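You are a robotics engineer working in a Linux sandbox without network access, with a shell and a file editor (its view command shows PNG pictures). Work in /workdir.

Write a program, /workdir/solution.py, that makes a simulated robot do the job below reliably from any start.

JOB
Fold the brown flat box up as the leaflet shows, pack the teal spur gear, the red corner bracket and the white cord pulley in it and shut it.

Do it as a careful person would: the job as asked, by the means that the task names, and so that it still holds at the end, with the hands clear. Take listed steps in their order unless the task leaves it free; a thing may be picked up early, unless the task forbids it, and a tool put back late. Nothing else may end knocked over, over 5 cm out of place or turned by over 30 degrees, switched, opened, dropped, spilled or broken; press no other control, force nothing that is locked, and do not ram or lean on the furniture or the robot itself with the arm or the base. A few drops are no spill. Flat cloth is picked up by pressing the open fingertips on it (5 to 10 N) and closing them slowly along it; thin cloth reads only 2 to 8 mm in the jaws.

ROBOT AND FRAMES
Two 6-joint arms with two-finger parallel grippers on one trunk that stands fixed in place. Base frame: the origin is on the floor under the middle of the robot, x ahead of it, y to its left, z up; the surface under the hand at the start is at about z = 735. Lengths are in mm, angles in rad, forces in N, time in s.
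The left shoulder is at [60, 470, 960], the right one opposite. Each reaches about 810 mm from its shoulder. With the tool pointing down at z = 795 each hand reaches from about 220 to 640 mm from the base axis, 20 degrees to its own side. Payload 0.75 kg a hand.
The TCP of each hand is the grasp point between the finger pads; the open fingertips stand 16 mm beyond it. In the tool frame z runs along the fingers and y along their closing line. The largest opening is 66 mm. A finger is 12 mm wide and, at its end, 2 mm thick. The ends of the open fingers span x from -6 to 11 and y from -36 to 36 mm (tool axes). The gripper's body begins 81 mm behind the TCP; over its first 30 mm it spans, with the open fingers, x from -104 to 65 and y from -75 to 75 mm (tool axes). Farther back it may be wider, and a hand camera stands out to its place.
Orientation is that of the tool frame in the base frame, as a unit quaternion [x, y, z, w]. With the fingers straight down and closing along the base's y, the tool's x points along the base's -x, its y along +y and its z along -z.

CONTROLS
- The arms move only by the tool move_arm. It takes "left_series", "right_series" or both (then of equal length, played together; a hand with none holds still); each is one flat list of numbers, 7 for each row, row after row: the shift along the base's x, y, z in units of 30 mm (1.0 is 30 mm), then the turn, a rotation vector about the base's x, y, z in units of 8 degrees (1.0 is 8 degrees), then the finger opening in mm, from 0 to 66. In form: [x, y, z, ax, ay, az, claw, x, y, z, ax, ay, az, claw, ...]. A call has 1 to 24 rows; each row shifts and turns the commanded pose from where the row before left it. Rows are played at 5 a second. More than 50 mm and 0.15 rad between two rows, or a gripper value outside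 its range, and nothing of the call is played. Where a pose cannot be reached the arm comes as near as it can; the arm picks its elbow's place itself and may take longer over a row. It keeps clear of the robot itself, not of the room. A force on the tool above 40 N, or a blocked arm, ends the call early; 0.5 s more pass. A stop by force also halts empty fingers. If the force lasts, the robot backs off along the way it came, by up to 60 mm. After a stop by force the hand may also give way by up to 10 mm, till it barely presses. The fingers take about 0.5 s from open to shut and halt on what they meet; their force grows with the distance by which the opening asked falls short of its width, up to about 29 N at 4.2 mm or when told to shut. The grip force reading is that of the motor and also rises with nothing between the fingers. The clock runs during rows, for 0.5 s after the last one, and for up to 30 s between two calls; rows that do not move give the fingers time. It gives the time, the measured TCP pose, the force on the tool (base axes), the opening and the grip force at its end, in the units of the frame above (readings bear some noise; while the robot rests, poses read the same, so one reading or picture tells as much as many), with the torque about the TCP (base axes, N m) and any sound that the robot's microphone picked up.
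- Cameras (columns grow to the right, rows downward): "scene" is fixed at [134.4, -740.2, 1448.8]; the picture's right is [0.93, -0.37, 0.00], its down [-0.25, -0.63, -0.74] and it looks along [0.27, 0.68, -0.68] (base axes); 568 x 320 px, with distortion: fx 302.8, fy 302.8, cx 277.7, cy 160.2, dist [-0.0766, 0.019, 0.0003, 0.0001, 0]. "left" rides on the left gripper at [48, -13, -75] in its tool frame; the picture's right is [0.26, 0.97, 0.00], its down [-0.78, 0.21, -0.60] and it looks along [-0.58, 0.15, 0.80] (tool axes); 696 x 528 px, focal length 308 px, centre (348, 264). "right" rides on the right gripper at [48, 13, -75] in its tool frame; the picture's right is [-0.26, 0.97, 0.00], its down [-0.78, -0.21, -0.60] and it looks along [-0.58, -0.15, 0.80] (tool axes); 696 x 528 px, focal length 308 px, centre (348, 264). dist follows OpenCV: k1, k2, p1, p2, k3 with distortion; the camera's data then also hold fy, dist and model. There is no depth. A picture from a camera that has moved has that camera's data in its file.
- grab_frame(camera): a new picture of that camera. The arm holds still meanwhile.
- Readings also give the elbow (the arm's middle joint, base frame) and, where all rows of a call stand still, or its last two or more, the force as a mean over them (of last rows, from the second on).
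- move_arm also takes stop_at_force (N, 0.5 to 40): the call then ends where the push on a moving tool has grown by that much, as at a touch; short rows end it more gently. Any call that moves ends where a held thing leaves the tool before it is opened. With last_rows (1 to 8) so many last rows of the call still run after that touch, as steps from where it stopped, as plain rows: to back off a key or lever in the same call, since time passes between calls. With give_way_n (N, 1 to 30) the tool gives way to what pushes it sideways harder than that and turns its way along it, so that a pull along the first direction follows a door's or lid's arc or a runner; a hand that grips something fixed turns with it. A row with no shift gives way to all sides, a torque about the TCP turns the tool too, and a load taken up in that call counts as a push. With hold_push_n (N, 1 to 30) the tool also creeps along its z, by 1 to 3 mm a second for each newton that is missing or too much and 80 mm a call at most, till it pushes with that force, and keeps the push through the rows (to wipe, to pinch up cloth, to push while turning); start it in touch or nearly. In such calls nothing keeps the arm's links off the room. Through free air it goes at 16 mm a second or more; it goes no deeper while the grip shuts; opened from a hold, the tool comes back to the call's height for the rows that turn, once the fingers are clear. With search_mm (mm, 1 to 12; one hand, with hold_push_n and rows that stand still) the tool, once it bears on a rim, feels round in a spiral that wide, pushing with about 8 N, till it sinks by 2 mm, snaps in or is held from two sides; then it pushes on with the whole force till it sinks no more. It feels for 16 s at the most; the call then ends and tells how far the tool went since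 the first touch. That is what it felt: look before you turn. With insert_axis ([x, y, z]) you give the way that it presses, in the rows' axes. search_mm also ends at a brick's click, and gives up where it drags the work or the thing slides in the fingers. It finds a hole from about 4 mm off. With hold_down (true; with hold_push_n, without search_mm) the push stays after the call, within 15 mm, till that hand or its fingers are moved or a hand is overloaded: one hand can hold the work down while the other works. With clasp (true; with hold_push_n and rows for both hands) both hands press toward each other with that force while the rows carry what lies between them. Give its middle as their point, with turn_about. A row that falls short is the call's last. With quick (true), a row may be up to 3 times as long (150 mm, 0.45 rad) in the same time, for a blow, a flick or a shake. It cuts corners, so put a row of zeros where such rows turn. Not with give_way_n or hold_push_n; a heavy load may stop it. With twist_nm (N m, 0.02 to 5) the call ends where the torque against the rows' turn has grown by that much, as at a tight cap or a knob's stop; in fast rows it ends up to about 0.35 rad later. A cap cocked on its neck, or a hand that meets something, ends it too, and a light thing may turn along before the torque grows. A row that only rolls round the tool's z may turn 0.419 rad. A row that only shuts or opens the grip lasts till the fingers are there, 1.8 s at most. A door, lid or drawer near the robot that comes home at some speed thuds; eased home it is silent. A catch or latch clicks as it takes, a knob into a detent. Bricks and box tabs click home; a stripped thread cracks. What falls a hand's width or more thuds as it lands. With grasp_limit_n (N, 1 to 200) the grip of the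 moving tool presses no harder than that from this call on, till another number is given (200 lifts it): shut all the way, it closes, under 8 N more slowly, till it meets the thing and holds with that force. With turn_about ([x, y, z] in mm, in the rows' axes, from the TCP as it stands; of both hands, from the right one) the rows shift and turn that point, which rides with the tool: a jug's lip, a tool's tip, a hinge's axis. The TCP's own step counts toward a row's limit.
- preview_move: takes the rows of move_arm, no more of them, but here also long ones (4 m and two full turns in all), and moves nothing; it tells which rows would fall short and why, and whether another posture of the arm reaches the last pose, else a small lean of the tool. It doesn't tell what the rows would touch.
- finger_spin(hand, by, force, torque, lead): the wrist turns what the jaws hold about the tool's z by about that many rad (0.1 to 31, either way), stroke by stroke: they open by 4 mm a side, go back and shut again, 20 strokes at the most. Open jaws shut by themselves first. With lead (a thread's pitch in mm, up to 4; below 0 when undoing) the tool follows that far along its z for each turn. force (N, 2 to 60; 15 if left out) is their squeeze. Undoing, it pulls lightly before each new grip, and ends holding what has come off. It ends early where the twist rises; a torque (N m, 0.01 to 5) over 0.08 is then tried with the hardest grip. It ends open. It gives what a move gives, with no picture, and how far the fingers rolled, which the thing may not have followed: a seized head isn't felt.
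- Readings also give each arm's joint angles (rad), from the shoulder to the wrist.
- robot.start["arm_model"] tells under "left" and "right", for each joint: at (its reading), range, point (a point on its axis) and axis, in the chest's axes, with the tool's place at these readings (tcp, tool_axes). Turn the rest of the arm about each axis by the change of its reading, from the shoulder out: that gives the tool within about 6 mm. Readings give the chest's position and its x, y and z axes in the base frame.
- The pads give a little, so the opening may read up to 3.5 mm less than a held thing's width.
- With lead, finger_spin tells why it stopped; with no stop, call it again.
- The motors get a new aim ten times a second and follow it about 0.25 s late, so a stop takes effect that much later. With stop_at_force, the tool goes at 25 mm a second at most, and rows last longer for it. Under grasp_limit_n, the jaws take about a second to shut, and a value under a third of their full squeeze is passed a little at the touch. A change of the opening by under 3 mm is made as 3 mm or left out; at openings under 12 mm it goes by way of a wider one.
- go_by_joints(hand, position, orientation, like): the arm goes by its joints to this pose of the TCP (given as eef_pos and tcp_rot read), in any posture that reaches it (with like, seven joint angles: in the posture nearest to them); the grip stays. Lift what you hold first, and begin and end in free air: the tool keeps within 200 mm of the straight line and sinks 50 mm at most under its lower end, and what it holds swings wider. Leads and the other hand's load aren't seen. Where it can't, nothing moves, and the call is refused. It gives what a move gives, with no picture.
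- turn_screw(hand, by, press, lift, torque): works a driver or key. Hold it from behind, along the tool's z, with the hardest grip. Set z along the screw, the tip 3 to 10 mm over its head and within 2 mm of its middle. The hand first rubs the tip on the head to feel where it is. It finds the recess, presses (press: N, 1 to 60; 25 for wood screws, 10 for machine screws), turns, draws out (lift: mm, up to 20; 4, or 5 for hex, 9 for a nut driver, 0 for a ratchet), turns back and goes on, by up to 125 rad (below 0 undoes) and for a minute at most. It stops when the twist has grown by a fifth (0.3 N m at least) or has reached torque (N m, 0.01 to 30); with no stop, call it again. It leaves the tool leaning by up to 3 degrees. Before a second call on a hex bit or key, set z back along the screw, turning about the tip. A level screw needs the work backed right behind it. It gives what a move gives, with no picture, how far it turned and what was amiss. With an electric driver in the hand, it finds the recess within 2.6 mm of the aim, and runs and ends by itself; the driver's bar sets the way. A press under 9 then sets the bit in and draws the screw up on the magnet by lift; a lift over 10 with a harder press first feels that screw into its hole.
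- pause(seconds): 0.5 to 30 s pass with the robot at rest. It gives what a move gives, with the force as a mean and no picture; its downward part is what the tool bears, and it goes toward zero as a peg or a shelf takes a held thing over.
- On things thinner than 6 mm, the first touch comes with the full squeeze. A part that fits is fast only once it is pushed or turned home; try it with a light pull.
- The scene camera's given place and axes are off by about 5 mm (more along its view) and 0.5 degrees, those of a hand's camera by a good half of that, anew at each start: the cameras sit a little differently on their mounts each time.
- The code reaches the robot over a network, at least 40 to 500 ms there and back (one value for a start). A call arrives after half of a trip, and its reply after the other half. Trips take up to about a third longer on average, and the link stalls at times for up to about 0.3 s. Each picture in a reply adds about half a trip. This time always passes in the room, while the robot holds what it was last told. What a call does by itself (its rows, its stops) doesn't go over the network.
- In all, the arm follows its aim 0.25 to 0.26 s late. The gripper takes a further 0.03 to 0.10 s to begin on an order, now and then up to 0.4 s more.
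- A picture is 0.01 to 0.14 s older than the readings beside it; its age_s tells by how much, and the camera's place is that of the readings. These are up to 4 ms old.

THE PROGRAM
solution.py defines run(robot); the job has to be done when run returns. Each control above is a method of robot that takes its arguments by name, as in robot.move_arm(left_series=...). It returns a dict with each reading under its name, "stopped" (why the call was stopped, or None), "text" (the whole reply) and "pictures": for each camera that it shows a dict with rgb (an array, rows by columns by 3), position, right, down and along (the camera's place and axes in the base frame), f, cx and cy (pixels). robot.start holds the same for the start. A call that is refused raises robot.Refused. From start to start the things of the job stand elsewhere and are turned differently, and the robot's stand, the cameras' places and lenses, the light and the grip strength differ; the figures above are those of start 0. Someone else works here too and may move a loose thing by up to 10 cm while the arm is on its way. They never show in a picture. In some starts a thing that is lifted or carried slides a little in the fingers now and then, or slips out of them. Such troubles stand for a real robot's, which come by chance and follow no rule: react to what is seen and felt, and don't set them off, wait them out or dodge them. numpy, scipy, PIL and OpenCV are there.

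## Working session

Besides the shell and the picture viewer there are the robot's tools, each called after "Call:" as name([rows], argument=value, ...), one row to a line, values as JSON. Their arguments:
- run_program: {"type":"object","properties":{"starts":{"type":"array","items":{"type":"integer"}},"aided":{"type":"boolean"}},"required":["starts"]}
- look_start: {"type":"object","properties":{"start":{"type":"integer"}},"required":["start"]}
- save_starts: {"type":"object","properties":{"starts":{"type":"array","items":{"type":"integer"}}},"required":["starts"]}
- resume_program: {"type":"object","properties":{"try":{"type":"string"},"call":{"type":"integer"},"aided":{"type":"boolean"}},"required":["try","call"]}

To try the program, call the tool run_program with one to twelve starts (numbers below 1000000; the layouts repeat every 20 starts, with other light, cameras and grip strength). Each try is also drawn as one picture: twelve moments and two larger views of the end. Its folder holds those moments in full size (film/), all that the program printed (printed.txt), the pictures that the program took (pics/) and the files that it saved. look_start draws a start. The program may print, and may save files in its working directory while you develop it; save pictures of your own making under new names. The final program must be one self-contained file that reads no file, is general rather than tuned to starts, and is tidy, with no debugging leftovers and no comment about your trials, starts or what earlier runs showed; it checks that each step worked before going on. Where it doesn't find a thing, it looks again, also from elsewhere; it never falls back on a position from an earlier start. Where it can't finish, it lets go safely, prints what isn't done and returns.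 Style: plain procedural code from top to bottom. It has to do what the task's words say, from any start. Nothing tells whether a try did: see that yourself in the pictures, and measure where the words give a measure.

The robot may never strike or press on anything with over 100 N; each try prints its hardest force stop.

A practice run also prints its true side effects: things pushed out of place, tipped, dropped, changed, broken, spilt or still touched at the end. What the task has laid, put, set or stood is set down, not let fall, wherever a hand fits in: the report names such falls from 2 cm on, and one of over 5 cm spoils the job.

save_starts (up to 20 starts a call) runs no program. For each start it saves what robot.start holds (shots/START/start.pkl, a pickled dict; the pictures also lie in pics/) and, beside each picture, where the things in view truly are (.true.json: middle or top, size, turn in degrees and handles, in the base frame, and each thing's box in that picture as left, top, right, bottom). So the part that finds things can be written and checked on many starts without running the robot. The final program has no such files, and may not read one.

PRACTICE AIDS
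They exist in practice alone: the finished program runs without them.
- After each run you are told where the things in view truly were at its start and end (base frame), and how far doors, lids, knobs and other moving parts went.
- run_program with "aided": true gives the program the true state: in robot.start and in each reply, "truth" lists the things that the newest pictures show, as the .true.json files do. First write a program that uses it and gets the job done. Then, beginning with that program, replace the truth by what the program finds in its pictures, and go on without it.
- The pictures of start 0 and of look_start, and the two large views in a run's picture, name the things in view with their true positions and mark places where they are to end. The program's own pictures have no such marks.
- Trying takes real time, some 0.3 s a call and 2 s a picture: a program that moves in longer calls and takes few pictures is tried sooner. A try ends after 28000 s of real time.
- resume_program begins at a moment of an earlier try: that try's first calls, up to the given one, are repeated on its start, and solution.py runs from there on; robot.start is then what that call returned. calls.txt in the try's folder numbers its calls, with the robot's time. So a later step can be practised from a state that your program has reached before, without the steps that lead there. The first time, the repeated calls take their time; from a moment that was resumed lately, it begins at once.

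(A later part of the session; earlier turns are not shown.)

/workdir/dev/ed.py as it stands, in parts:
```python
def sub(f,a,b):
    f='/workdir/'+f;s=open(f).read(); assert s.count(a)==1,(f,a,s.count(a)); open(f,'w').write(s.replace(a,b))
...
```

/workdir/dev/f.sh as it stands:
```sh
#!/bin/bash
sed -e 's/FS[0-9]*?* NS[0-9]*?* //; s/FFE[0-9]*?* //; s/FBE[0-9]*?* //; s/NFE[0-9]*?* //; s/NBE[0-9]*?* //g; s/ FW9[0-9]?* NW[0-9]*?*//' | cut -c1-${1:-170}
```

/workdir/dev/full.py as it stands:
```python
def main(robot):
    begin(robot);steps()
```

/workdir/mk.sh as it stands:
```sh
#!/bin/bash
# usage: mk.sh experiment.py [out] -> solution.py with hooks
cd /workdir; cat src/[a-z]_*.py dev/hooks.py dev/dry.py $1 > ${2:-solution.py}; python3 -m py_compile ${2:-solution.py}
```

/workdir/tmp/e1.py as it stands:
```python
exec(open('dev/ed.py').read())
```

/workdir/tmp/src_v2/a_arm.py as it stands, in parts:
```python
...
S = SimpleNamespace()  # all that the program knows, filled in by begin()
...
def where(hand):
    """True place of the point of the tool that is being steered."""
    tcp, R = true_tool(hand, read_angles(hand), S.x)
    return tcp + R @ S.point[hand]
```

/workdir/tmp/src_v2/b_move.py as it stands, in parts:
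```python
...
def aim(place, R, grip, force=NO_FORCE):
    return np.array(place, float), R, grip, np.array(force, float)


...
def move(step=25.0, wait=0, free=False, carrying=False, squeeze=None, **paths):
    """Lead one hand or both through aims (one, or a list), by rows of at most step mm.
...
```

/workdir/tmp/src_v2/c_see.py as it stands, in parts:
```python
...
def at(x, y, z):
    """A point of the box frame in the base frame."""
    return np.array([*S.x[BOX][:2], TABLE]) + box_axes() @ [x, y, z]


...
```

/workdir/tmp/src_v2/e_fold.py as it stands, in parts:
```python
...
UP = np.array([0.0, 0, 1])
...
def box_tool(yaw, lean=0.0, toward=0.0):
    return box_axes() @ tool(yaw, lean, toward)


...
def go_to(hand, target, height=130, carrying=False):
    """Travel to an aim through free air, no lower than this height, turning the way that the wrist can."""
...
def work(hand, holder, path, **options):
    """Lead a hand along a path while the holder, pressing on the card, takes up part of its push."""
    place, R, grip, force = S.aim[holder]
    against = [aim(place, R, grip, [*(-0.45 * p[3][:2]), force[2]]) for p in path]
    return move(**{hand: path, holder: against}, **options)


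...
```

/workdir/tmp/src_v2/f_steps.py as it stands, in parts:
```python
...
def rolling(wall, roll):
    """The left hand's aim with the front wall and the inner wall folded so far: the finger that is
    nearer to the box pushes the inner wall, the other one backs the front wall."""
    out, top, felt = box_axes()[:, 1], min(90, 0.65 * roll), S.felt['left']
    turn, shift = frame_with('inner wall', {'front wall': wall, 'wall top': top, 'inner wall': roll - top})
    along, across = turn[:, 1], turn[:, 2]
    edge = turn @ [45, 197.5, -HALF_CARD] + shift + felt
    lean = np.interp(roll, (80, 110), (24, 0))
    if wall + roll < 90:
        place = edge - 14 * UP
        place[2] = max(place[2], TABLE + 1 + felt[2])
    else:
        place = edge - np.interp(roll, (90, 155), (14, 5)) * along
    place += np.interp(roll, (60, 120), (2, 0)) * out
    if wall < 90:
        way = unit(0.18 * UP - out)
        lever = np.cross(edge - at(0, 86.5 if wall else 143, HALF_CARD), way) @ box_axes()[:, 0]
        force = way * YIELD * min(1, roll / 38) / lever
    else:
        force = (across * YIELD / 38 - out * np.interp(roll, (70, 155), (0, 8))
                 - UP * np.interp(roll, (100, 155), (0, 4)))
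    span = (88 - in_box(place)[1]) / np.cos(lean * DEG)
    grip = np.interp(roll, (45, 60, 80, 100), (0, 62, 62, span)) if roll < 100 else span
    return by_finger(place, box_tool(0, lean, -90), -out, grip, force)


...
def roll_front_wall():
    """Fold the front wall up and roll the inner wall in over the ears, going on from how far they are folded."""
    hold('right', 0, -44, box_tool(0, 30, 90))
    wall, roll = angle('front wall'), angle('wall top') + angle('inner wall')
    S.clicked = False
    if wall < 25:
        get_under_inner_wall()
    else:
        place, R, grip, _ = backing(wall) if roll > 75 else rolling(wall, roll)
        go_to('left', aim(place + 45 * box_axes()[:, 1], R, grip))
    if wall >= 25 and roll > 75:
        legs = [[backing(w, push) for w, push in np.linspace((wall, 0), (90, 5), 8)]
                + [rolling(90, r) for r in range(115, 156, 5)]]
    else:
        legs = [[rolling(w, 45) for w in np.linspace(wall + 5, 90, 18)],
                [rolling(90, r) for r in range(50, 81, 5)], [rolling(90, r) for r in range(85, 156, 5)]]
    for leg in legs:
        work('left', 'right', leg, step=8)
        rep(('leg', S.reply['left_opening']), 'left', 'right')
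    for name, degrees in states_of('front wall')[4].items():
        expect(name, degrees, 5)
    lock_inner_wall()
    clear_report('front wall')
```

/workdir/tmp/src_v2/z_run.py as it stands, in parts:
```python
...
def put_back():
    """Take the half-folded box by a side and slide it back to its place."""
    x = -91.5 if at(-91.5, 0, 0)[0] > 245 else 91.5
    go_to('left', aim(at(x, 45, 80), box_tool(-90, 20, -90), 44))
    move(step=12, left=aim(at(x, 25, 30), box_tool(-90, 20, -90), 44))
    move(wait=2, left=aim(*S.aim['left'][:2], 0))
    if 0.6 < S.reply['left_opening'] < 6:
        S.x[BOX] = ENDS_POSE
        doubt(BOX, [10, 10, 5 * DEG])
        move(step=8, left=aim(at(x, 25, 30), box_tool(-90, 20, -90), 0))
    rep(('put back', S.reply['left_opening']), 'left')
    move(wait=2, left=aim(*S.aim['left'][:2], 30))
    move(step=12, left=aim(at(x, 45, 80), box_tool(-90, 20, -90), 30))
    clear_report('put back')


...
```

```bash
cd /workdir && sed -n '/STEP 5/,/STEP 6/p' runs/067_start216/dbg.txt | grep -v "take over\|^CL\|lag miss" | dev/f.sh 170 | head -16; cat > /tmp/legs.py <<'EOF'
import glob,re
for d in sorted(glob.glob('/workdir/runs/06[47]_start*')):
    t=open(d+'/dbg.txt').read()
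    t=t[t.index('STEP 5'):]
    e=re.search(r'look left True \d+ E\[([-\d.]+),([-\d.]+).*T\[([-\d]+),([-\d]+)',t)
    L=[l for l in t.split('\n') if l.startswith("('leg'")][:3]
    out=[]
    for l in L:
        m=re.search(r"'leg', ([\d.]+)\) l \S+ e (\S+) F(\d+).*T\[([-\d]+),([-\d]+).* (FW\d+ (WT\d+ )?IW\d+)",l)
        out.append(f"{m[2]:>15} dy{int(m[5])-int(e[4]):+d} {m[6]:16}")
    print(d[-3:],*out)
EOF
python3 /tmp/legs.py
```

```text
#### STEP 5 fold the front wall up and roll the inner wall in t 555.0 real 571
look left True 91 E[365.2,-15.2,0.1 NBE87] T[373,-16,0 FS85 NS84 FFE87 FBE87? NFE87 NBE87]
land l 1.9,166.8,2.8 e -1.9,-2.2,0.2 F8 r 0.9,-41.3,5.1 e -0.9,-2.7,-1.1 F34 T[374,-14,0 NBE87]
raised l 2.0,149.8,43.8 e -2.0,-0.4,-2.0 F13 r 1.2,-41.2,5.1 e -1.2,-2.8,-1.1 F33 T[374,-14,0 WT20 IW29]
lifted l 0.3,172.3,47.2 e -0.3,0.3,-0.5 F11 T[374,-14,0 WT6 IW11]
first leg l 45.7,186.3,28.5 e -0.7,-1.5,-2.9 F9 r 1.2,-41.2,5.1 e -1.2,-2.8,-1.1 F33 T[375,-14,0 WT19 IW30]
('leg', 0.0) l 45.8,59.6,87.3 e -0.8,0.3,0.2 F11 r 1.2,-41.1,5.2 e -1.2,-2.9,-1.2 F29 T[375,-13,0 FW90 WT20 IW27]
('leg', 62.6) l 41.3,64.6,60.9 e 3.7,9.8,-7.2 F5 r 1.3,-41.0,5.1 e -1.3,-3.0,-1.1 F35 T[375,-13,0 FW88 WT10 IW13]
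('leg', 32.4) l 43.1,75.5,22.1 e 1.9,-2.2,-9.2 F26 r 1.6,-41.2,5.0 e -1.6,-2.8,-1.0 F32 T[375,-13,0 FW87 WT8 IW18]
  ! 254 stopped in row 3 (left hand): the force on the tool passed its limit at 42 N (the readings are from after the stop); the commanded pose is now the measured one st
TROUBLE roll_front_wall () stopped in row 3 (left hand): the force on the tool passed its limit at 42 N (the readings are from after the stop); the commanded pose is now 
  scan 52.0 -> {'front wall': 50, 'wall top': 12, 'inner wall': 8} 3805.0
look left True 83 E[368.1,-26.1,-0.1 FW49 WT10 IW7] T[376,-28,0 FS83 NS83 FFE84 FBE86? NFE86 FW49 WT7 IW12]
('leg', 0.0) l 46.1,58.5,87.4 e -1.1,1.4,0.0 F10 r 1.9,-41.2,5.4 e -1.9,-2.8,-1.4 F28 T[377,-26,0 FW91 WT20 IW26]
('leg', 61.9) l 41.5,69.1,54.0 e 3.5,5.2,-0.3 F9 r 1.9,-41.1,5.4 e -1.9,-2.9,-1.4 F28 T[377,-26,0 FW91 WT33 IW49]
('leg', 33.8) l 44.8,70.9,27.3 e 0.2,2.4,-14.4 F23 r 2.3,-41.4,5.1 e -2.3,-2.6,-1.1 F29 T[377,-26,0 FW91 WT33 IW106]
104    -0.9,0.8,0.7 dy+2 FW91 WT19 IW29       4.0,4.3,2.4 dy+2 FW91 WT28 IW58      0.0,0.8,-7.1 dy+2 FW90 WT32 IW113 
106    -0.1,0.3,1.0 dy+2 FW90 WT15 IW35       3.7,4.0,2.3 dy+2 FW90 WT20 IW68      3.3,-1.0,7.0 dy+0 FW90 WT29 IW124 
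110   -0.7,-0.8,1.4 dy+0 FW91 WT23 IW21       3.4,4.3,2.2 dy+0 FW88 WT57 IW28       1.7,1.5,4.5 dy-2 FW89 WT95 IW64  
112    -2.2,0.8,0.9 dy+1 FW90 WT18 IW29       3.1,4.8,1.4 dy+1 FW90 WT27 IW57      2.8,-0.2,6.3 dy+0 FW90 WT30 IW124 
113    -0.6,0.2,2.5 dy+3 FW90 WT22 IW27       4.0,5.7,2.5 dy+3 FW88 WT48 IW40    -0.5,-1.5,-4.8 dy+3 FW90 WT52 IW99  
121   -0.8,-0.1,2.2 dy+2 FW90 WT17 IW32       3.7,4.7,2.9 dy+2 FW90 WT22 IW65     0.1,-0.7,-4.6 dy+2 FW90 WT34 IW116 
123    -1.7,0.3,3.6 dy+1 FW90 WT19 IW32       2.4,3.7,1.8 dy+1 FW88 WT25 IW63      0.6,-0.9,3.6 dy+1 FW90 WT35 IW119 
128    -1.4,0.1,0.5 dy+1 FW90 WT22 IW25       2.8,5.1,2.0 dy+1 FW90 WT48 IW36      0.6,-2.8,7.9 dy+1 FW89 WT61 IW98  
135    0.8,-0.2,1.9 dy+1 FW90 WT27 IW20       4.6,3.4,3.6 dy+1 FW89 WT59 IW26      1.9,-0.9,3.0 dy+1 FW90 WT98 IW59  
137    -0.0,0.7,1.9 dy+2 FW90 WT20 IW29       2.8,4.4,1.8 dy+2 FW89 WT30 IW57    -0.1,0.9,-10.7 dy+2 FW90 WT31 IW112 
138   -1.4,-0.3,1.2 dy+2 FW91 WT22 IW25       3.8,5.4,1.5 dy+2 FW90 WT47 IW37    -1.6,-1.0,-3.8 dy+2 FW90 WT46 IW106 
t37    -2.0,0.5,0.6 dy+0 FW90 WT29 IW16       3.4,5.3,0.5 dy+0 FW89 WT57 IW26     -1.0,-0.5,1.8 dy+0 FW90 WT68 IW88  
200   -0.2,-0.9,2.7 dy+2 FW91 WT24 IW24       4.4,4.5,2.9 dy+2 FW90 WT51 IW33     -2.1,-4.0,1.4 dy+2 FW90 WT52 IW108 
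201    -0.9,0.3,1.4 dy+0 FW90 WT26 IW19       4.3,3.9,2.0 dy+0 FW88 WT61 IW23       2.6,1.5,2.7 dy-2 FW90 WT97 IW60  
202    -2.3,0.2,1.3 dy+1 FW90 WT19 IW29       2.9,4.8,2.6 dy+1 FW90 WT28 IW60      0.1,-0.4,0.3 dy+1 FW90 WT38 IW116 
203    -2.1,0.1,2.4 dy+2 FW90 WT15 IW35       2.8,4.2,2.3 dy+2 FW90 WT20 IW68    -0.9,-0.5,-8.1 dy+2 FW90 WT32 IW116 
204   -1.6,-0.3,2.5 dy+3 FW90 WT14 IW37       2.4,4.4,2.2 dy+3 FW90 WT18 IW70    -1.2,0.3,-14.1 dy+3 FW90 WT24 IW116 
205    -1.2,0.0,2.0 dy+3 FW90 WT14 IW38    2.7,12.6,-21.4 dy+3 FW91 WT4 IW21        0.7,1.3,1.4 dy-30 FW95 WT10 IW33  
207     0.6,1.2,1.7 dy+0 FW90 WT29 IW17       4.2,4.0,3.8 dy+0 FW88 WT64 IW23       0.5,0.1,5.1 dy+0 FW90 WT97 IW60  
209    -0.2,0.8,2.0 dy+2 FW90 WT14 IW37       4.4,5.6,1.7 dy+2 FW90 WT18 IW68      1.7,-1.4,5.1 dy+1 FW90 WT28 IW126 
211    -0.5,3.0,1.2 dy+2 FW90 WT17 IW34       2.7,3.0,3.2 dy+2 FW83 WT23 IW72   -0.2,-0.8,-11.9 dy+2 FW90 WT30 IW114 
214    -0.8,0.4,1.9 dy+2 FW91 WT27 IW21       3.4,3.9,2.3 dy+2 FW88 WT58 IW28      0.2,-2.5,7.9 dy+2 FW89 WT63 IW97  
216    -0.8,0.3,0.2 dy+3 FW90 WT20 IW27      3.7,9.8,-7.2 dy+3 FW88 WT10 IW13     1.9,-2.2,-9.2 dy+3 FW87 WT8 IW18   
219    -1.7,0.0,1.4 dy+2 FW90 WT24 IW24       2.0,4.6,1.9 dy+2 FW90 WT52 IW32     -1.2,-1.8,1.0 dy+2 FW90 WT60 IW95  
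```

```bash
cd /workdir && cat > /tmp/legs.py <<'EOF'
import glob,re
for d in sorted(glob.glob('/workdir/runs/06[47]_start*')):
    t=open(d+'/dbg.txt').read()
    t=t[t.index('STEP 5'):t.index('RESULT 5')]
    e=re.search(r'look left True \d+ E\[([-\d.]+),([-\d.]+).*T\[([-\d]+),([-\d]+)',t)
    l=re.search(r"land l \S+ e (\S+) F\d+ r \S+ e (\S+) F\d+ T\[([-\d]+),([-\d]+)",t)
    r=re.search(r"raised l \S+ e (\S+) F\d+ r \S+ e (\S+) .*?((FW\d+ )?(WT\d+ )?IW\d+)",t)
    f=re.search(r"first leg .*?((WT\d+ )?IW\d+)",t)
    print(d[-3:],f"dy{int(l[4])-int(e[4]):+d} holder {l[2]:>15} left {l[1]:>15} raised {r[1]:>15} {r[3]:16} first {f[1]:10}",'shut',re.findall(r"'shut', ([\d.]+)",t),'press',t.count("('press'"))
EOF
python3 /tmp/legs.py
```

```text
104 dy+2 holder  -2.2,-2.1,-1.0 left   -1.1,-1.4,0.1 raised  -1.3,-1.1,-0.3 WT18 IW29        first WT17 IW29  shut ['12.6'] press 4
106 dy+2 holder  -2.2,-2.4,-1.5 left  -0.8,-2.4,-0.2 raised    3.9,9.7,-2.6 FW3 WT18 IW42    first WT14 IW36  shut ['8.3'] press 4
110 dy+0 holder  -1.1,-4.4,-1.1 left   -0.1,0.3,-0.1 raised   -0.3,0.2,-0.2 WT21 IW24        first WT20 IW22  shut ['8.4'] press 2
112 dy+1 holder  -1.6,-2.5,-1.4 left  -1.4,-0.8,-0.0 raised   -2.0,1.2,-2.0 WT18 IW31        first WT18 IW31  shut ['8.4'] press 2
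113 dy+2 holder   0.1,-2.7,-0.6 left   -1.3,-1.3,0.4 raised   -0.5,5.7,-2.9 WT24 IW32        first WT21 IW28  shut ['8.2'] press 4
121 dy+2 holder  -0.1,-2.6,-1.5 left   -1.6,-1.1,0.2 raised   5.1,13.6,-2.7 FW10 WT17 IW35   first WT16 IW35  shut ['8.4'] press 4
123 dy+1 holder  -0.6,-3.0,-1.5 left   0.1,-1.3,-0.3 raised   -0.1,-1.2,0.3 WT16 IW30        first WT15 IW29  shut ['8.4'] press 4
128 dy+1 holder  -0.3,-2.9,-1.1 left  -1.4,-0.9,-0.0 raised  -1.5,-0.3,-0.8 WT20 IW27        first WT19 IW27  shut ['8.6'] press 4
135 dy+1 holder  -1.7,-2.0,-1.3 left    0.3,-0.4,0.2 raised   -0.2,-2.5,2.7 WT21 IW21        first WT20 IW20  shut ['16.0', '8.5'] press 1
137 dy+1 holder  -1.1,-1.8,-1.4 left   -0.0,-0.7,0.4 raised    0.6,5.8,-2.2 WT22 IW34        first WT19 IW30  shut ['13.8'] press 4
138 dy+2 holder  -1.4,-1.9,-0.8 left   -1.3,-1.3,0.2 raised   -1.6,0.4,-2.2 WT21 IW28        first WT20 IW28  shut ['8.1'] press 4
t37 dy+0 holder  -0.9,-0.9,-0.9 left  -1.2,-0.4,-0.2 raised   -2.1,-2.1,1.8 WT24 IW19        first WT23 IW18  shut ['8.3'] press 2
200 dy+2 holder  -1.3,-3.7,-1.6 left   -1.6,-1.7,0.3 raised   -2.2,0.0,-1.6 WT21 IW27        first WT21 IW26  shut ['8.4'] press 4
201 dy+1 holder  -2.4,-4.1,-2.1 left  -0.4,-0.1,-0.5 raised   -0.7,-3.1,3.3 WT20 IW20        first WT20 IW20  shut ['8.1'] press 2
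202 dy+1 holder  -0.7,-2.1,-0.4 left  -1.6,-0.3,-0.1 raised  -2.0,-0.3,-0.1 WT17 IW29        first WT16 IW28  shut ['7.9'] press 4
203 dy+2 holder  -1.4,-2.1,-1.1 left  -0.8,-1.2,-0.5 raised   4.2,12.9,-2.4 FW9 WT15 IW37    first WT14 IW37  shut ['8.0'] press 4
204 dy+3 holder  -1.8,-3.9,-1.5 left  -1.0,-1.8,-0.4 raised   2.5,12.4,-1.7 FW7 WT14 IW41    first WT13 IW39  shut ['11.8'] press 4
205 dy+3 holder  -1.0,-2.8,-1.9 left  -1.7,-2.3,-0.0 raised   4.3,12.4,-2.5 FW7 WT14 IW42    first WT13 IW40  shut ['0.0'] press 0
207 dy+0 holder  -2.1,-0.4,-0.7 left  -0.4,-1.9,-0.1 raised   -0.4,-3.6,4.1 WT20 IW19        first WT19 IW18  shut ['8.3'] press 2
209 dy+2 holder  -0.9,-1.7,-1.3 left   -1.5,-1.7,0.2 raised   4.5,15.0,-4.9 FW8 WT16 IW42    first WT13 IW38  shut ['8.0'] press 4
211 dy+2 holder  -3.0,-2.3,-1.4 left  -2.3,-1.6,-0.0 raised   2.6,12.3,-5.5 FW3 WT20 IW41    first WT16 IW34  shut ['8.4'] press 4
214 dy+2 holder  -0.2,-1.8,-0.6 left  -0.8,-1.2,-0.0 raised    0.2,6.5,-2.0 WT30 IW26        first WT27 IW23  shut ['8.5'] press 4
216 dy+2 holder  -0.9,-2.7,-1.1 left   -1.9,-2.2,0.2 raised  -2.0,-0.4,-2.0 WT20 IW29        first WT19 IW30  shut ['18.7', '8.3'] press 4
219 dy+2 holder  -1.3,-2.5,-0.8 left   -1.9,-1.4,0.4 raised   -2.1,0.9,-2.8 WT23 IW27        first WT23 IW26  shut ['8.3'] press 4
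```

```bash
cd /workdir && cat > dev/legs.py <<'EOF'
import glob,re,sys,numpy as np
for d in sorted(glob.glob(f'/workdir/runs/{sys.argv[1]}_start*')):
    t=open(d+'/dbg.txt').read()
    if 'STEP 5' not in t: print(d,'no step 5');continue
    t=t[t.index('STEP 5'):t.index('RESULT 5')]
    l=re.search(r"land l \S+ e (\S+) F",t);dy=-float(l[1].split(',')[1])*(len(sys.argv)<3)
    out=[]
    for k,l in enumerate([l for l in t.split('\n') if l.startswith("('leg'")][:3]):
        m=re.search(r"'leg', ([\d.]+)\) l (\S+) e (\S+) F.* FW(\d+) (?:WT(\d+) )?IW(\d+)",l)
        g=float(m[1]);_,y,z=map(float,m[2].split(','));a=np.radians(np.cumsum([float(m[4]),float(m[5] or 0),float(m[6])]))
        dirs=np.c_[np.cos(a),np.sin(a)];edge=np.array([86.5+dy,1.5])+np.array([52.9,7,54])@dirs
        lean=np.radians(24 if k<2 else 0);tip=np.array([y,z])-(g/2+2)*np.array([np.cos(lean),-np.sin(lean)])
        out.append(f"m{(edge-tip)@dirs[2]:5.1f} ez{m[3].split(',')[2]:>5} WT{m[5]} IW{m[6]:3} |")
    print(d[-3:],*out,'shut',*re.findall(r"'shut', ([\d.]+)",t),'press',t.count("('press'"),'trouble',t.count('TROUBLE'))
EOF
python3 dev/legs.py 067
```

```text
200 m 18.4 ez  2.7 WT24 IW24  | m 10.7 ez  2.9 WT51 IW33  | m  3.2 ez  1.4 WT52 IW108 | shut 8.4 press 4 trouble 0
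201 m 18.0 ez  1.4 WT26 IW19  | m 11.3 ez  2.0 WT61 IW23  | m  4.0 ez  2.7 WT97 IW60  | shut 8.1 press 2 trouble 0
202 m 17.4 ez  1.3 WT19 IW29  | m  9.9 ez  2.6 WT28 IW60  | m -0.6 ez  0.3 WT38 IW116 | shut 7.9 press 4 trouble 0
203 m 17.4 ez  2.4 WT15 IW35  | m  8.4 ez  2.3 WT20 IW68  | m  5.0 ez -8.1 WT32 IW116 | shut 8.0 press 4 trouble 0
204 m 17.9 ez  2.5 WT14 IW37  | m  7.5 ez  2.2 WT18 IW70  | m  6.6 ez-14.1 WT24 IW116 | shut 11.8 press 4 trouble 0
205 m 15.8 ez  2.0 WT14 IW38  | m  5.9 ez-21.4 WT4 IW21  | m 18.2 ez  1.4 WT10 IW33  | shut 0.0 press 0 trouble 4
207 m 15.8 ez  1.7 WT29 IW17  | m  9.6 ez  3.8 WT64 IW23  | m  2.0 ez  5.1 WT97 IW60  | shut 8.3 press 2 trouble 0
209 m 15.4 ez  2.0 WT14 IW37  | m  5.9 ez  1.7 WT18 IW68  | m -4.9 ez  5.1 WT28 IW126 | shut 8.0 press 4 trouble 0
211 m 13.7 ez  1.2 WT17 IW34  | m  2.3 ez  3.2 WT23 IW72  | m  8.6 ez-11.9 WT30 IW114 | shut 8.4 press 4 trouble 0
214 m 17.6 ez  1.9 WT27 IW21  | m 10.2 ez  2.3 WT58 IW28  | m -3.3 ez  7.9 WT63 IW97  | shut 8.5 press 4 trouble 0
216 m 14.6 ez  0.2 WT20 IW27  | m 21.9 ez -7.2 WT10 IW13  | m 77.0 ez -9.2 WT8 IW18  | shut 18.7 8.3 press 4 trouble 1
219 m 16.4 ez  1.4 WT24 IW24  | m 10.7 ez  1.9 WT52 IW32  | m  2.4 ez  1.0 WT60 IW95  | shut 8.3 press 4 trouble 0
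```

```bash
cd /workdir && python3 - <<'EOF'
exec(open('dev/ed.py').read())
sub('src/f_steps.py', """    lean = np.interp(roll, (80, 110), (24, 0))
    if wall + roll < 90:
        place = edge - 14 * UP
""", """    lean, inset = np.interp(roll, (80, 110), (24, 0)), np.interp(roll, (80, 100, 155), (18.5, 13, 5))
    if wall + roll < 90:
        place = edge - inset * UP
""")
sub('src/f_steps.py', """edge - np.interp(roll, (90, 155), (14, 5)) * along""", """edge - inset * along""")
sub('src/f_steps.py', """    for leg in legs:
        work('left', 'right', leg, step=8)
""", """    for leg in legs:
        if where('left')[2] > S.aim['left'][0][2] + 4 and leg is not legs[0]:
            raise RuntimeError('the finger has slipped off the inner wall')
        work('left', 'right', leg, step=8)
""")
sub('src/z_run.py', """    go_to('left', aim(at(x, 45, 80), box_tool(-90, 20, -90), 44))
    move(step=12, left=aim(at(x, 25, 30), box_tool(-90, 20, -90), 44))
""", """    go_to('left', aim(at(x, 45, 80), box_tool(-90, 20, -90), 58))
    move(step=12, left=aim(at(x, 25, 30), box_tool(-90, 20, -90), 58))
""")
EOF
sed -n '/^def roll_front_wall/,$p' src/f_steps.py; grep -n "checkpoint s4" runs/067_start{205,216,211,207}/dbg.txt
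```

```text
def roll_front_wall():
    """Fold the front wall up and roll the inner wall in over the ears, going on from how far they are folded."""
    hold('right', 0, -44, box_tool(0, 30, 90))
    wall, roll = angle('front wall'), angle('wall top') + angle('inner wall')
    S.clicked = False
    if wall < 25:
        get_under_inner_wall()
    else:
        place, R, grip, _ = backing(wall) if roll > 75 else rolling(wall, roll)
        go_to('left', aim(place + 45 * box_axes()[:, 1], R, grip))
    if wall >= 25 and roll > 75:
        legs = [[backing(w, push) for w, push in np.linspace((wall, 0), (90, 5), 8)]
                + [rolling(90, r) for r in range(115, 156, 5)]]
    else:
        legs = [[rolling(w, 45) for w in np.linspace(wall + 5, 90, 18)],
                [rolling(90, r) for r in range(50, 81, 5)], [rolling(90, r) for r in range(85, 156, 5)]]
    for leg in legs:
        if where('left')[2] > S.aim['left'][0][2] + 4 and leg is not legs[0]:
            raise RuntimeError('the finger has slipped off the inner wall')
        work('left', 'right', leg, step=8)
        rep(('leg', S.reply['left_opening']), 'left', 'right')
    for name, degrees in states_of('front wall')[4].items():
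        expect(name, degrees, 5)
    lock_inner_wall()
    clear_report('front wall')
runs/067_start205/dbg.txt:101:== checkpoint s4 call 268
runs/067_start216/dbg.txt:89:== checkpoint s4 call 235
runs/067_start211/dbg.txt:96:== checkpoint s4 call 254
runs/067_start207/dbg.txt:98:== checkpoint s4 call 255
```

```bash
cd /workdir && ./mk.sh dev/full.py
```

```text
(no output)
```

Call:
run_program(starts=[205,216,231,224,229,223,227,221,230,237,226,235], aided=true)

```text
start 205: the program ran to its end; ended at 1310 s after 484 calls; force stops 0; side effects: none; picture: runs/068_start205/film.png
truly, at the start (base frame, mm): brown flat box middle [438.0, -76.0, 736.0], turned 179.0 degrees; teal spur gear middle [458.0, 176.0, 743.0], turned -166.0 degrees; brown flat box inside top [438.0, -78.0, 738.0], turned 179.0 degrees; red corner bracket middle [270.0, 116.0, 743.0], turned -14.0 degrees; white cord pulley middle [593.0, 210.0, 743.0], turned -149.0 degrees; brown flat box back wall middle [437.0, -190.0, 736.0], turned to -0.0 degrees (shut 90.0, open 0.0); brown flat box right back ear middle [319.0, -187.0, 736.0], turned to 0.0 degrees (shut 90.0, open 0.0); brown flat box right side middle [320.0, -74.0, 736.0], turned to 0.0 degrees (shut 90.0, open 0.0); brown flat box lid middle [435.0, -298.0, 736.0], turned to 0.0 degrees (shut 90.0, open 0.0); brown flat box inner wall middle [441.0, 96.0, 736.0], turned to -0.0 degrees (shut 90.0, open 0.0); brown flat box right lid wing middle [327.0, -299.0, 736.0], turned to 0.0 degrees (shut 90.0, open 0.0); brown flat box left back ear middle [555.0, -191.0, 736.0], turned to 0.0 degrees (shut 90.0, open 0.0); brown flat box left side middle [557.0, -78.0, 736.0], turned to 0.0 degrees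 (shut 90.0, open 0.0); brown flat box front wall middle [440.0, 37.0, 736.0], turned to -0.0 degrees (shut 90.0, open 0.0); brown flat box right front ear middle [322.0, 38.0, 736.0], turned to -0.0 degrees (shut 90.0, open 0.0); brown flat box wall top middle [441.0, 67.0, 736.0], turned to -0.0 degrees (shut 90.0, open 0.0)
truly, at the end (base frame, mm): brown flat box right back ear middle [298.0, -89.0, 763.0], turned to 89.5 degrees (shut 90.0, open 0.0); brown flat box back wall middle [360.0, -95.0, 763.0], turned to 87.7 degrees (shut 90.0, open 0.0); brown flat box wall top middle [365.0, 76.0, 789.0], turned to 90.9 degrees (shut 90.0, open 0.0); brown flat box front wall middle [365.0, 79.0, 763.0], turned to 89.5 degrees (shut 90.0, open 0.0); brown flat box inner wall middle [365.0, 72.0, 763.0], turned to 88.3 degrees (shut 90.0, open 0.0); brown flat box lid flap middle [365.0, 68.0, 763.0], turned to 86.1 degrees (shut 90.0, open 0.0); brown flat box lid middle [362.0, -15.0, 787.0], turned to 93.7 degrees (shut 90.0, open 0.0); brown flat box right lid wing middle [277.0, -9.0, 767.0], turned to 95.3 degrees (shut 90.0, open 0.0); brown flat box right side middle [271.0, -5.0, 763.0], turned to 89.5 degrees (shut 90.0, open 0.0); brown flat box left lid wing middle [447.0, -14.0, 767.0], turned to 97.3 degrees (shut 90.0, open 0.0); brown flat box left side middle [454.0, -10.0, 763.0], turned to 89.5 degrees (shut 90.0, open 0.0)
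truly, parts that move: brown flat box back wall turns from 90 (shut) to 0 (open) degrees: -0 at the start, -2.1 to 90.5 on the way, 87.7 at the end; brown flat box right back ear turns from 90 (shut) to 0 (open) degrees: 0 at the start, -23.3 to 146.8 on the way, 89.5 at the end; brown flat box right side turns from 90 (shut) to 0 (open) degrees: 0 at the start, 0 to 144.7 on the way, 89.5 at the end; brown flat box lid turns from 90 (shut) to 0 (open) degrees: 0 at the start, -0.9 to 93.7 on the way, 93.7 at the end; brown flat box inner wall turns from 90 (shut) to 0 (open) degrees: -0 at the start, -0 to 109.1 on the way, 88.3 at the end; brown flat box right lid wing turns from 90 (shut) to 0 (open) degrees: 0 at the start, 0 to 162.2 on the way, 95.3 at the end; brown flat box left back ear turns from 90 (shut) to 0 (open) degrees: 0 at the start, -37.4 to 146.9 on the way, 89.5 at the end; brown flat box left side turns from 90 (shut) to 0 (open) degrees: 0 at the start, 0 to 149.2 on the way, 89.5 at the end

start 216: the program ran to its end; ended at 1183 s after 465 calls; force stops 0; side effects: none; picture: runs/068_start216/film.png
truly, at the start (base frame, mm): brown flat box middle [454.0, -75.0, 736.0], turned -172.0 degrees; teal spur gear middle [466.0, 289.0, 743.0], turned -171.0 degrees; brown flat box inside top [455.0, -77.0, 738.0], turned -172.0 degrees; red corner bracket middle [612.0, 173.0, 743.0], turned 174.0 degrees; white cord pulley middle [297.0, 248.0, 743.0], turned 102.0 degrees; brown flat box right side middle [337.0, -92.0, 736.0], turned to 0.0 degrees (shut 90.0, open 0.0); brown flat box right front ear middle [322.0, 20.0, 736.0], turned to -0.0 degrees (shut 90.0, open 0.0); brown flat box right back ear middle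 [353.0, -203.0, 736.0], turned to 0.0 degrees (shut 90.0, open 0.0); brown flat box inner wall middle [431.0, 96.0, 736.0], turned to -0.0 degrees (shut 90.0, open 0.0); brown flat box front wall middle [439.0, 37.0, 736.0], turned to -0.0 degrees (shut 90.0, open 0.0); brown flat box wall top middle [435.0, 66.0, 736.0], turned to -0.0 degrees (shut 90.0, open 0.0); brown flat box back wall middle [470.0, -188.0, 736.0], turned to -0.0 degrees (shut 90.0, open 0.0); brown flat box right lid wing middle [379.0, -313.0, 736.0], turned to 0.0 degrees (shut 90.0, open 0.0); brown flat box left front ear middle [556.0, 52.0, 736.0], turned to -0.0 degrees (shut 90.0, open 0.0); brown flat box left side middle [572.0, -59.0, 736.0], turned to 0.0 degrees (shut 90.0, open 0.0); brown flat box lid middle [485.0, -295.0, 736.0], turned to 0.0 degrees (shut 90.0, open 0.0)
truly, at the end (base frame, mm): brown flat box wall top middle [380.0, 81.0, 790.0], turned to 88.8 degrees (shut 90.0, open 0.0); brown flat box right back ear middle [314.0, -84.0, 763.0], turned to 89.5 degrees (shut 90.0, open 0.0); brown flat box back wall middle [376.0, -90.0, 763.0], turned to 87.7 degrees (shut 90.0, open 0.0); brown flat box front wall middle [380.0, 85.0, 763.0], turned to 89.5 degrees (shut 90.0, open 0.0); brown flat box inner wall middle [380.0, 78.0, 764.0], turned to 90.4 degrees (shut 90.0, open 0.0); brown flat box lid flap middle [380.0, 73.0, 764.0], turned to 86.5 degrees (shut 90.0, open 0.0); brown flat box lid middle [378.0, -9.0, 788.0], turned to 93.3 degrees (shut 90.0, open 0.0); brown flat box right lid wing middle [293.0, -4.0, 767.0], turned to 96.4 degrees (shut 90.0, open 0.0); brown flat box right side middle [286.0, 0.0, 763.0], turned to 89.4 degrees (shut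 90.0, open 0.0); brown flat box left lid wing middle [462.0, -8.0, 767.0], turned to 96.8 degrees (shut 90.0, open 0.0); brown flat box left side middle [470.0, -4.0, 763.0], turned to 89.4 degrees (shut 90.0, open 0.0)
truly, parts that move: brown flat box right side turns from 90 (shut) to 0 (open) degrees: 0 at the start, 0 to 146.7 on the way, 89.4 at the end; brown flat box right front ear turns from 90 (shut) to 0 (open) degrees: -0 at the start, -27.9 to 146.7 on the way, 89.6 at the end; brown flat box right back ear turns from 90 (shut) to 0 (open) degrees: 0 at the start, -27.9 to 146.9 on the way, 89.5 at the end; brown flat box inner wall turns from 90 (shut) to 0 (open) degrees: -0 at the start, -0 to 122 on the way, 90.4 at the end; brown flat box front wall turns from 90 (shut) to 0 (open) degrees: -0 at the start, -2 to 90.5 on the way, 89.5 at the end; brown flat box wall top turns from 90 (shut) to 0 (open) degrees: -0 at the start, -0.1 to 89 on the way, 88.8 at the end; brown flat box back wall turns from 90 (shut) to 0 (open) degrees: -0 at the start, -2 to 90.5 on the way, 87.7 at the end; brown flat box right lid wing turns from 90 (shut) to 0 (open) degrees: 0 at the start, -0.4 to 164.5 on the way, 96.4 at the end

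start 231: the program ran to its end; ended at 1265 s after 485 calls; force stops 0; side effects: none; picture: runs/068_start231/film.png
truly, at the start (base frame, mm): brown flat box middle [416.0, -62.0, 736.0], turned 148.0 degrees; teal spur gear middle [484.0, 189.0, 743.0], turned -175.0 degrees; brown flat box inside top [415.0, -64.0, 738.0], turned 148.0 degrees; red corner bracket middle [310.0, 229.0, 743.0], turned 118.0 degrees; white cord pulley middle [400.0, 186.0, 743.0], turned 27.0 degrees; brown flat box right back ear middle [256.0, -95.0, 736.0], turned to 0.0 degrees (shut 90.0, open 0.0); brown flat box right side middle [316.0, 0.0, 736.0], turned to 0.0 degrees (shut 90.0, open 0.0); brown flat box back wall middle [356.0, -158.0, 736.0], turned to -0.0 degrees (shut 90.0, open 0.0); brown flat box right lid wing middle [206.0, -196.0, 736.0], turned to 0.0 degrees (shut 90.0, open 0.0); brown flat box right front ear middle [375.0, 96.0, 736.0], turned to -0.0 degrees (shut 90.0, open 0.0); brown flat box lid middle [299.0, -250.0, 736.0], turned to -0.0 degrees (shut 90.0, open 0.0); brown flat box front wall middle [476.0, 34.0, 736.0], turned to -0.0 degrees (shut 90.0, open 0.0); brown flat box left back ear middle [456.0, -220.0, 736.0], turned to 0.0 degrees (shut 90.0, open 0.0); brown flat box wall top middle [492.0, 59.0, 736.0], turned to -0.0 degrees (shut 90.0, open 0.0); brown flat box left side middle [516.0, -125.0, 736.0], turned to -0.0 degrees (shut 90.0, open 0.0); brown flat box inner wall middle [507.0, 84.0, 736.0], turned to -0.0 degrees (shut 90.0, open 0.0)
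truly, at the end (base frame, mm): brown flat box wall top middle [371.0, 82.0, 790.0], turned to 88.3 degrees (shut 90.0, open 0.0); brown flat box right back ear middle [302.0, -82.0, 763.0], turned to 89.6 degrees (shut 90.0, open 0.0); brown flat box front wall middle [371.0, 86.0, 763.0], turned to 89.5 degrees (shut 90.0, open 0.0); brown flat box back wall middle [364.0, -89.0, 763.0], turned to 87.8 degrees (shut 90.0, open 0.0); brown flat box inner wall middle [371.0, 78.0, 764.0], turned to 90.9 degrees (shut 90.0, open 0.0); brown flat box lid flap middle [371.0, 74.0, 762.0], turned to 85.7 degrees (shut 90.0, open 0.0); brown flat box right side middle [276.0, 3.0, 763.0], turned to 89.6 degrees (shut 90.0, open 0.0); brown flat box lid middle [367.0, -8.0, 787.0], turned to 94.1 degrees (shut 90.0, open 0.0); brown flat box right lid wing middle [283.0, -2.0, 766.0], turned to 96.8 degrees (shut 90.0, open 0.0); brown flat box left lid wing middle [452.0, -9.0, 766.0], turned to 96.9 degrees (shut 90.0, open 0.0); brown flat box left side middle [459.0, -5.0, 763.0], turned to 89.6 degrees (shut 90.0, open 0.0)
truly, parts that move: brown flat box right back ear turns from 90 (shut) to 0 (open) degrees: 0 at the start, -22.9 to 146.6 on the way, 89.6 at the end; brown flat box right side turns from 90 (shut) to 0 (open) degrees: 0 at the start, 0 to 144.6 on the way, 89.6 at the end; brown flat box back wall turns from 90 (shut) to 0 (open) degrees: -0 at the start, -2.5 to 90.5 on the way, 87.8 at the end; brown flat box right lid wing turns from 90 (shut) to 0 (open) degrees: 0 at the start, 0 to 163.1 on the way, 96.8 at the end; brown flat box right front ear turns from 90 (shut) to 0 (open) degrees: -0 at the start, -22.9 to 147.2 on the way, 89.6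 at the end; brown flat box lid turns from 90 (shut) to 0 (open) degrees: -0 at the start, -1.3 to 94.1 on the way, 94.1 at the end; brown flat box front wall turns from 90 (shut) to 0 (open) degrees: -0 at the start, -0.7 to 90.6 on the way, 89.5 at the end; brown flat box left back ear turns from 90 (shut) to 0 (open) degrees: 0 at the start, -43.5 to 147.1 on the way, 89.6 at the end

start 224: the program ran to its end; ended at 1213 s after 504 calls; force stops 0; side effects: none; picture: runs/068_start224/film.png
truly, at the start (base frame, mm): brown flat box middle [474.0, -172.0, 736.0], turned 160.0 degrees; teal spur gear middle [355.0, 204.0, 743.0], turned 53.0 degrees; brown flat box inside top [473.0, -174.0, 738.0], turned 160.0 degrees; red corner bracket middle [306.0, 21.0, 743.0], turned 19.0 degrees; white cord pulley middle [537.0, 82.0, 743.0], turned 159.0 degrees; brown flat box right front ear middle [403.0, -26.0, 736.0], turned to -0.0 degrees (shut 90.0, open 0.0); brown flat box inner wall middle [534.0, -11.0, 736.0], turned to -0.0 degrees (shut 90.0, open 0.0); brown flat box right back ear middle [324.0, -237.0, 736.0], turned to 0.0 degrees (shut 90.0, open 0.0); brown flat box wall top middle [524.0, -38.0, 736.0], turned to -0.0 degrees (shut 90.0, open 0.0); brown flat box right side middle [363.0, -131.0, 736.0], turned to 0.0 degrees (shut 90.0, open 0.0); brown flat box front wall middle [514.0, -66.0, 736.0], turned to -0.0 degrees (shut 90.0, open 0.0); brown flat box back wall middle [434.0, -279.0, 736.0], turned to -0.0 degrees (shut 90.0, open 0.0); brown flat box right lid wing middle [295.0, -345.0, 736.0], turned to 0.0 degrees (shut 90.0, open 0.0); brown flat box lid middle [397.0, -380.0, 736.0], turned to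 0.0 degrees (shut 90.0, open 0.0); brown flat box left back ear middle [545.0, -319.0, 736.0], turned to 0.0 degrees (shut 90.0, open 0.0); brown flat box left side middle [585.0, -214.0, 736.0], turned to 0.0 degrees (shut 90.0, open 0.0)
truly, at the end (base frame, mm): brown flat box right back ear middle [304.0, -84.0, 763.0], turned to 89.5 degrees (shut 90.0, open 0.0); brown flat box wall top middle [366.0, 83.0, 789.0], turned to 93.5 degrees (shut 90.0, open 0.0); brown flat box back wall middle [366.0, -88.0, 763.0], turned to 87.7 degrees (shut 90.0, open 0.0); brown flat box front wall middle [366.0, 86.0, 763.0], turned to 89.5 degrees (shut 90.0, open 0.0); brown flat box inner wall middle [366.0, 79.0, 763.0], turned to 85.7 degrees (shut 90.0, open 0.0); brown flat box lid flap middle [366.0, 75.0, 764.0], turned to 86.2 degrees (shut 90.0, open 0.0); brown flat box lid middle [366.0, -7.0, 788.0], turned to 93.6 degrees (shut 90.0, open 0.0); brown flat box right lid wing middle [282.0, -5.0, 767.0], turned to 98.0 degrees (shut 90.0, open 0.0); brown flat box right side middle [274.0, 0.0, 763.0], turned to 89.7 degrees (shut 90.0, open 0.0); brown flat box left lid wing middle [451.0, -4.0, 767.0], turned to 96.4 degrees (shut 90.0, open 0.0); brown flat box left side middle [458.0, 0.0, 763.0], turned to 89.7 degrees (shut 90.0, open 0.0)
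truly, parts that move: brown flat box right front ear turns from 90 (shut) to 0 (open) degrees: -0 at the start, -25.8 to 146.8 on the way, 89.6 at the end; brown flat box inner wall turns from 90 (shut) to 0 (open) degrees: -0 at the start, -0 to 109.2 on the way, 85.7 at the end; brown flat box right back ear turns from 90 (shut) to 0 (open) degrees: 0 at the start, -25.7 to 146.8 on the way, 89.5 at the end; brown flat box wall top turns from 90 (shut) to 0 (open) degrees: -0 at the start, -0.1 to 97.7 on the way, 93.5 at the end; brown flat box right side turns from 90 (shut) to 0 (open) degrees: 0 at the start, 0 to 145.6 on the way, 89.7 at the end; brown flat box front wall turns from 90 (shut) to 0 (open) degrees: -0 at the start, -0.5 to 90.6 on the way, 89.5 at the end; brown flat box back wall turns from 90 (shut) to 0 (open) degrees: -0 at the start, -1.8 to 90.5 on the way, 87.7 at the end; brown flat box right lid wing turns from 90 (shut) to 0 (open) degrees: 0 at the start, -0.7 to 165.1 on the way, 98 at the end

start 229: the program ran to its end; ended at 1229 s after 470 calls; force stops 0; side effects: none; picture: runs/068_start229/film.png
truly, at the start (base frame, mm): brown flat box middle [346.0, -61.0, 736.0], turned 175.0 degrees; teal spur gear middle [264.0, 234.0, 743.0], turned -113.0 degrees; brown flat box inside top [346.0, -63.0, 738.0], turned 175.0 degrees; red corner bracket middle [381.0, 215.0, 743.0], turned 30.0 degrees; white cord pulley middle [456.0, 172.0, 743.0], turned 156.0 degrees; brown flat box back wall middle [336.0, -174.0, 736.0], turned to -0.0 degrees (shut 90.0, open 0.0); brown flat box right side middle [229.0, -50.0, 736.0], turned to 0.0 degrees (shut 90.0, open 0.0); brown flat box left side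 middle [464.0, -72.0, 736.0], turned to 0.0 degrees (shut 90.0, open 0.0); brown flat box right back ear middle [218.0, -162.0, 736.0], turned to 0.0 degrees (shut 90.0, open 0.0); brown flat box left back ear middle [453.0, -184.0, 736.0], turned to 0.0 degrees (shut 90.0, open 0.0); brown flat box front wall middle [357.0, 51.0, 736.0], turned to -0.0 degrees (shut 90.0, open 0.0); brown flat box wall top middle [359.0, 81.0, 736.0], turned to -0.0 degrees (shut 90.0, open 0.0); brown flat box inner wall middle [362.0, 110.0, 736.0], turned to -0.0 degrees (shut 90.0, open 0.0); brown flat box right front ear middle [239.0, 62.0, 736.0], turned to -0.0 degrees (shut 90.0, open 0.0); brown flat box lid middle [326.0, -282.0, 736.0], turned to 0.0 degrees (shut 90.0, open 0.0); brown flat box left front ear middle [474.0, 40.0, 736.0], turned to -0.0 degrees (shut 90.0, open 0.0)
truly, at the end (base frame, mm): brown flat box wall top middle [366.0, 80.0, 789.0], turned to 93.9 degrees (shut 90.0, open 0.0); brown flat box right back ear middle [302.0, -86.0, 763.0], turned to 89.5 degrees (shut 90.0, open 0.0); brown flat box back wall middle [364.0, -91.0, 763.0], turned to 87.7 degrees (shut 90.0, open 0.0); brown flat box front wall middle [366.0, 83.0, 763.0], turned to 89.5 degrees (shut 90.0, open 0.0); brown flat box inner wall middle [366.0, 76.0, 763.0], turned to 85.3 degrees (shut 90.0, open 0.0); brown flat box lid flap middle [366.0, 72.0, 764.0], turned to 86.2 degrees (shut 90.0, open 0.0); brown flat box lid middle [365.0, -10.0, 788.0], turned to 93.6 degrees (shut 90.0, open 0.0); brown flat box right lid wing middle [280.0, -7.0, 767.0], turned to 95.2 degrees (shut 90.0, open 0.0); brown flat box right side middle [273.0, -3.0, 763.0], turned to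 89.8 degrees (shut 90.0, open 0.0); brown flat box left lid wing middle [449.0, -8.0, 767.0], turned to 98.0 degrees (shut 90.0, open 0.0); brown flat box left side middle [457.0, -4.0, 763.0], turned to 89.8 degrees (shut 90.0, open 0.0)
truly, parts that move: brown flat box back wall turns from 90 (shut) to 0 (open) degrees: -0 at the start, -1.4 to 90.5 on the way, 87.7 at the end; brown flat box right side turns from 90 (shut) to 0 (open) degrees: 0 at the start, 0 to 146.7 on the way, 89.8 at the end; brown flat box left side turns from 90 (shut) to 0 (open) degrees: 0 at the start, 0 to 150.2 on the way, 89.8 at the end; brown flat box right back ear turns from 90 (shut) to 0 (open) degrees: 0 at the start, -27.9 to 146.8 on the way, 89.5 at the end; brown flat box left back ear turns from 90 (shut) to 0 (open) degrees: 0 at the start, -41.3 to 147.2 on the way, 89.5 at the end; brown flat box front wall turns from 90 (shut) to 0 (open) degrees: -0 at the start, -0.2 to 90.5 on the way, 89.5 at the end; brown flat box wall top turns from 90 (shut) to 0 (open) degrees: -0 at the start, -0.2 to 97.2 on the way, 93.9 at the end; brown flat box inner wall turns from 90 (shut) to 0 (open) degrees: -0 at the start, -0 to 109.7 on the way, 85.3 at the end

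start 223: the program ran to its end; ended at 1209 s after 507 calls; force stops 0; side effects: none; picture: runs/068_start223/film.png
truly, at the start (base frame, mm): brown flat box middle [394.0, -111.0, 736.0], turned -162.0 degrees; teal spur gear middle [310.0, 184.0, 743.0], turned 67.0 degrees; brown flat box inside top [395.0, -113.0, 738.0], turned -162.0 degrees; red corner bracket middle [501.0, 269.0, 743.0], turned -143.0 degrees; white cord pulley middle [514.0, 100.0, 743.0], turned -59.0 degrees; brown flat box inner wall middle [340.0, 53.0, 736.0], turned to -0.0 degrees (shut 90.0, open 0.0); brown flat box right side middle [282.0, -148.0, 736.0], turned to 0.0 degrees (shut 90.0, open 0.0); brown flat box wall top middle [349.0, 25.0, 736.0], turned to -0.0 degrees (shut 90.0, open 0.0); brown flat box right front ear middle [247.0, -41.0, 736.0], turned to -0.0 degrees (shut 90.0, open 0.0); brown flat box left front ear middle [471.0, 33.0, 736.0], turned to -0.0 degrees (shut 90.0, open 0.0); brown flat box front wall middle [359.0, -4.0, 736.0], turned to -0.0 degrees (shut 90.0, open 0.0); brown flat box right back ear middle [317.0, -255.0, 736.0], turned to 0.0 degrees (shut 90.0, open 0.0); brown flat box back wall middle [430.0, -219.0, 736.0], turned to -0.0 degrees (shut 90.0, open 0.0); brown flat box left side middle [507.0, -74.0, 736.0], turned to 0.0 degrees (shut 90.0, open 0.0); brown flat box left back ear middle [542.0, -181.0, 736.0], turned to 0.0 degrees (shut 90.0, open 0.0); brown flat box right lid wing middle [362.0, -358.0, 736.0], turned to 0.0 degrees (shut 90.0, open 0.0)
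truly, at the end (base frame, mm): brown flat box right back ear middle [303.0, -88.0, 763.0], turned to 89.5 degrees (shut 90.0, open 0.0); brown flat box wall top middle [370.0, 78.0, 789.0], turned to 91.0 degrees (shut 90.0, open 0.0); brown flat box back wall middle [366.0, -93.0, 763.0], turned to 87.7 degrees (shut 90.0, open 0.0); brown flat box front wall middle [370.0, 81.0, 763.0], turned to 89.5 degrees (shut 90.0, open 0.0); brown flat box inner wall middle [370.0, 74.0, 763.0], turned to 88.3 degrees (shut 90.0, open 0.0); brown flat box lid flap middle [370.0, 69.0, 765.0], turned to 86.7 degrees (shut 90.0, open 0.0); brown flat box lid middle [368.0, -13.0, 788.0], turned to 93.1 degrees (shut 90.0, open 0.0); brown flat box right lid wing middle [283.0, -7.0, 768.0], turned to 95.0 degrees (shut 90.0, open 0.0); brown flat box right side middle [276.0, -3.0, 763.0], turned to 89.4 degrees (shut 90.0, open 0.0); brown flat box left lid wing middle [454.0, -12.0, 768.0], turned to 93.3 degrees (shut 90.0, open 0.0); brown flat box left side middle [460.0, -8.0, 763.0], turned to 89.4 degrees (shut 90.0, open 0.0)
truly, parts that move: brown flat box inner wall turns from 90 (shut) to 0 (open) degrees: -0 at the start, -0 to 108.9 on the way, 88.3 at the end; brown flat box right side turns from 90 (shut) to 0 (open) degrees: 0 at the start, 0 to 147.2 on the way, 89.4 at the end; brown flat box wall top turns from 90 (shut) to 0 (open) degrees: -0 at the start, -0.1 to 91.2 on the way, 91 at the end; brown flat box right front ear turns from 90 (shut) to 0 (open) degrees: -0 at the start, -29 to 147.2 on the way, 89.6 at the end; brown flat box left front ear turns from 90 (shut) to 0 (open) degrees: -0 at the start, -37.5 to 146.9 on the way, 89.6 at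 the end; brown flat box front wall turns from 90 (shut) to 0 (open) degrees: -0 at the start, -0.9 to 90.5 on the way, 89.5 at the end; brown flat box right back ear turns from 90 (shut) to 0 (open) degrees: 0 at the start, -28.9 to 146.5 on the way, 89.5 at the end; brown flat box back wall turns from 90 (shut) to 0 (open) degrees: -0 at the start, -1.8 to 90.5 on the way, 87.7 at the end

start 227: the program ran to its end; ended at 1314 s after 487 calls; force stops 0; side effects: none; picture: runs/068_start227/film.png
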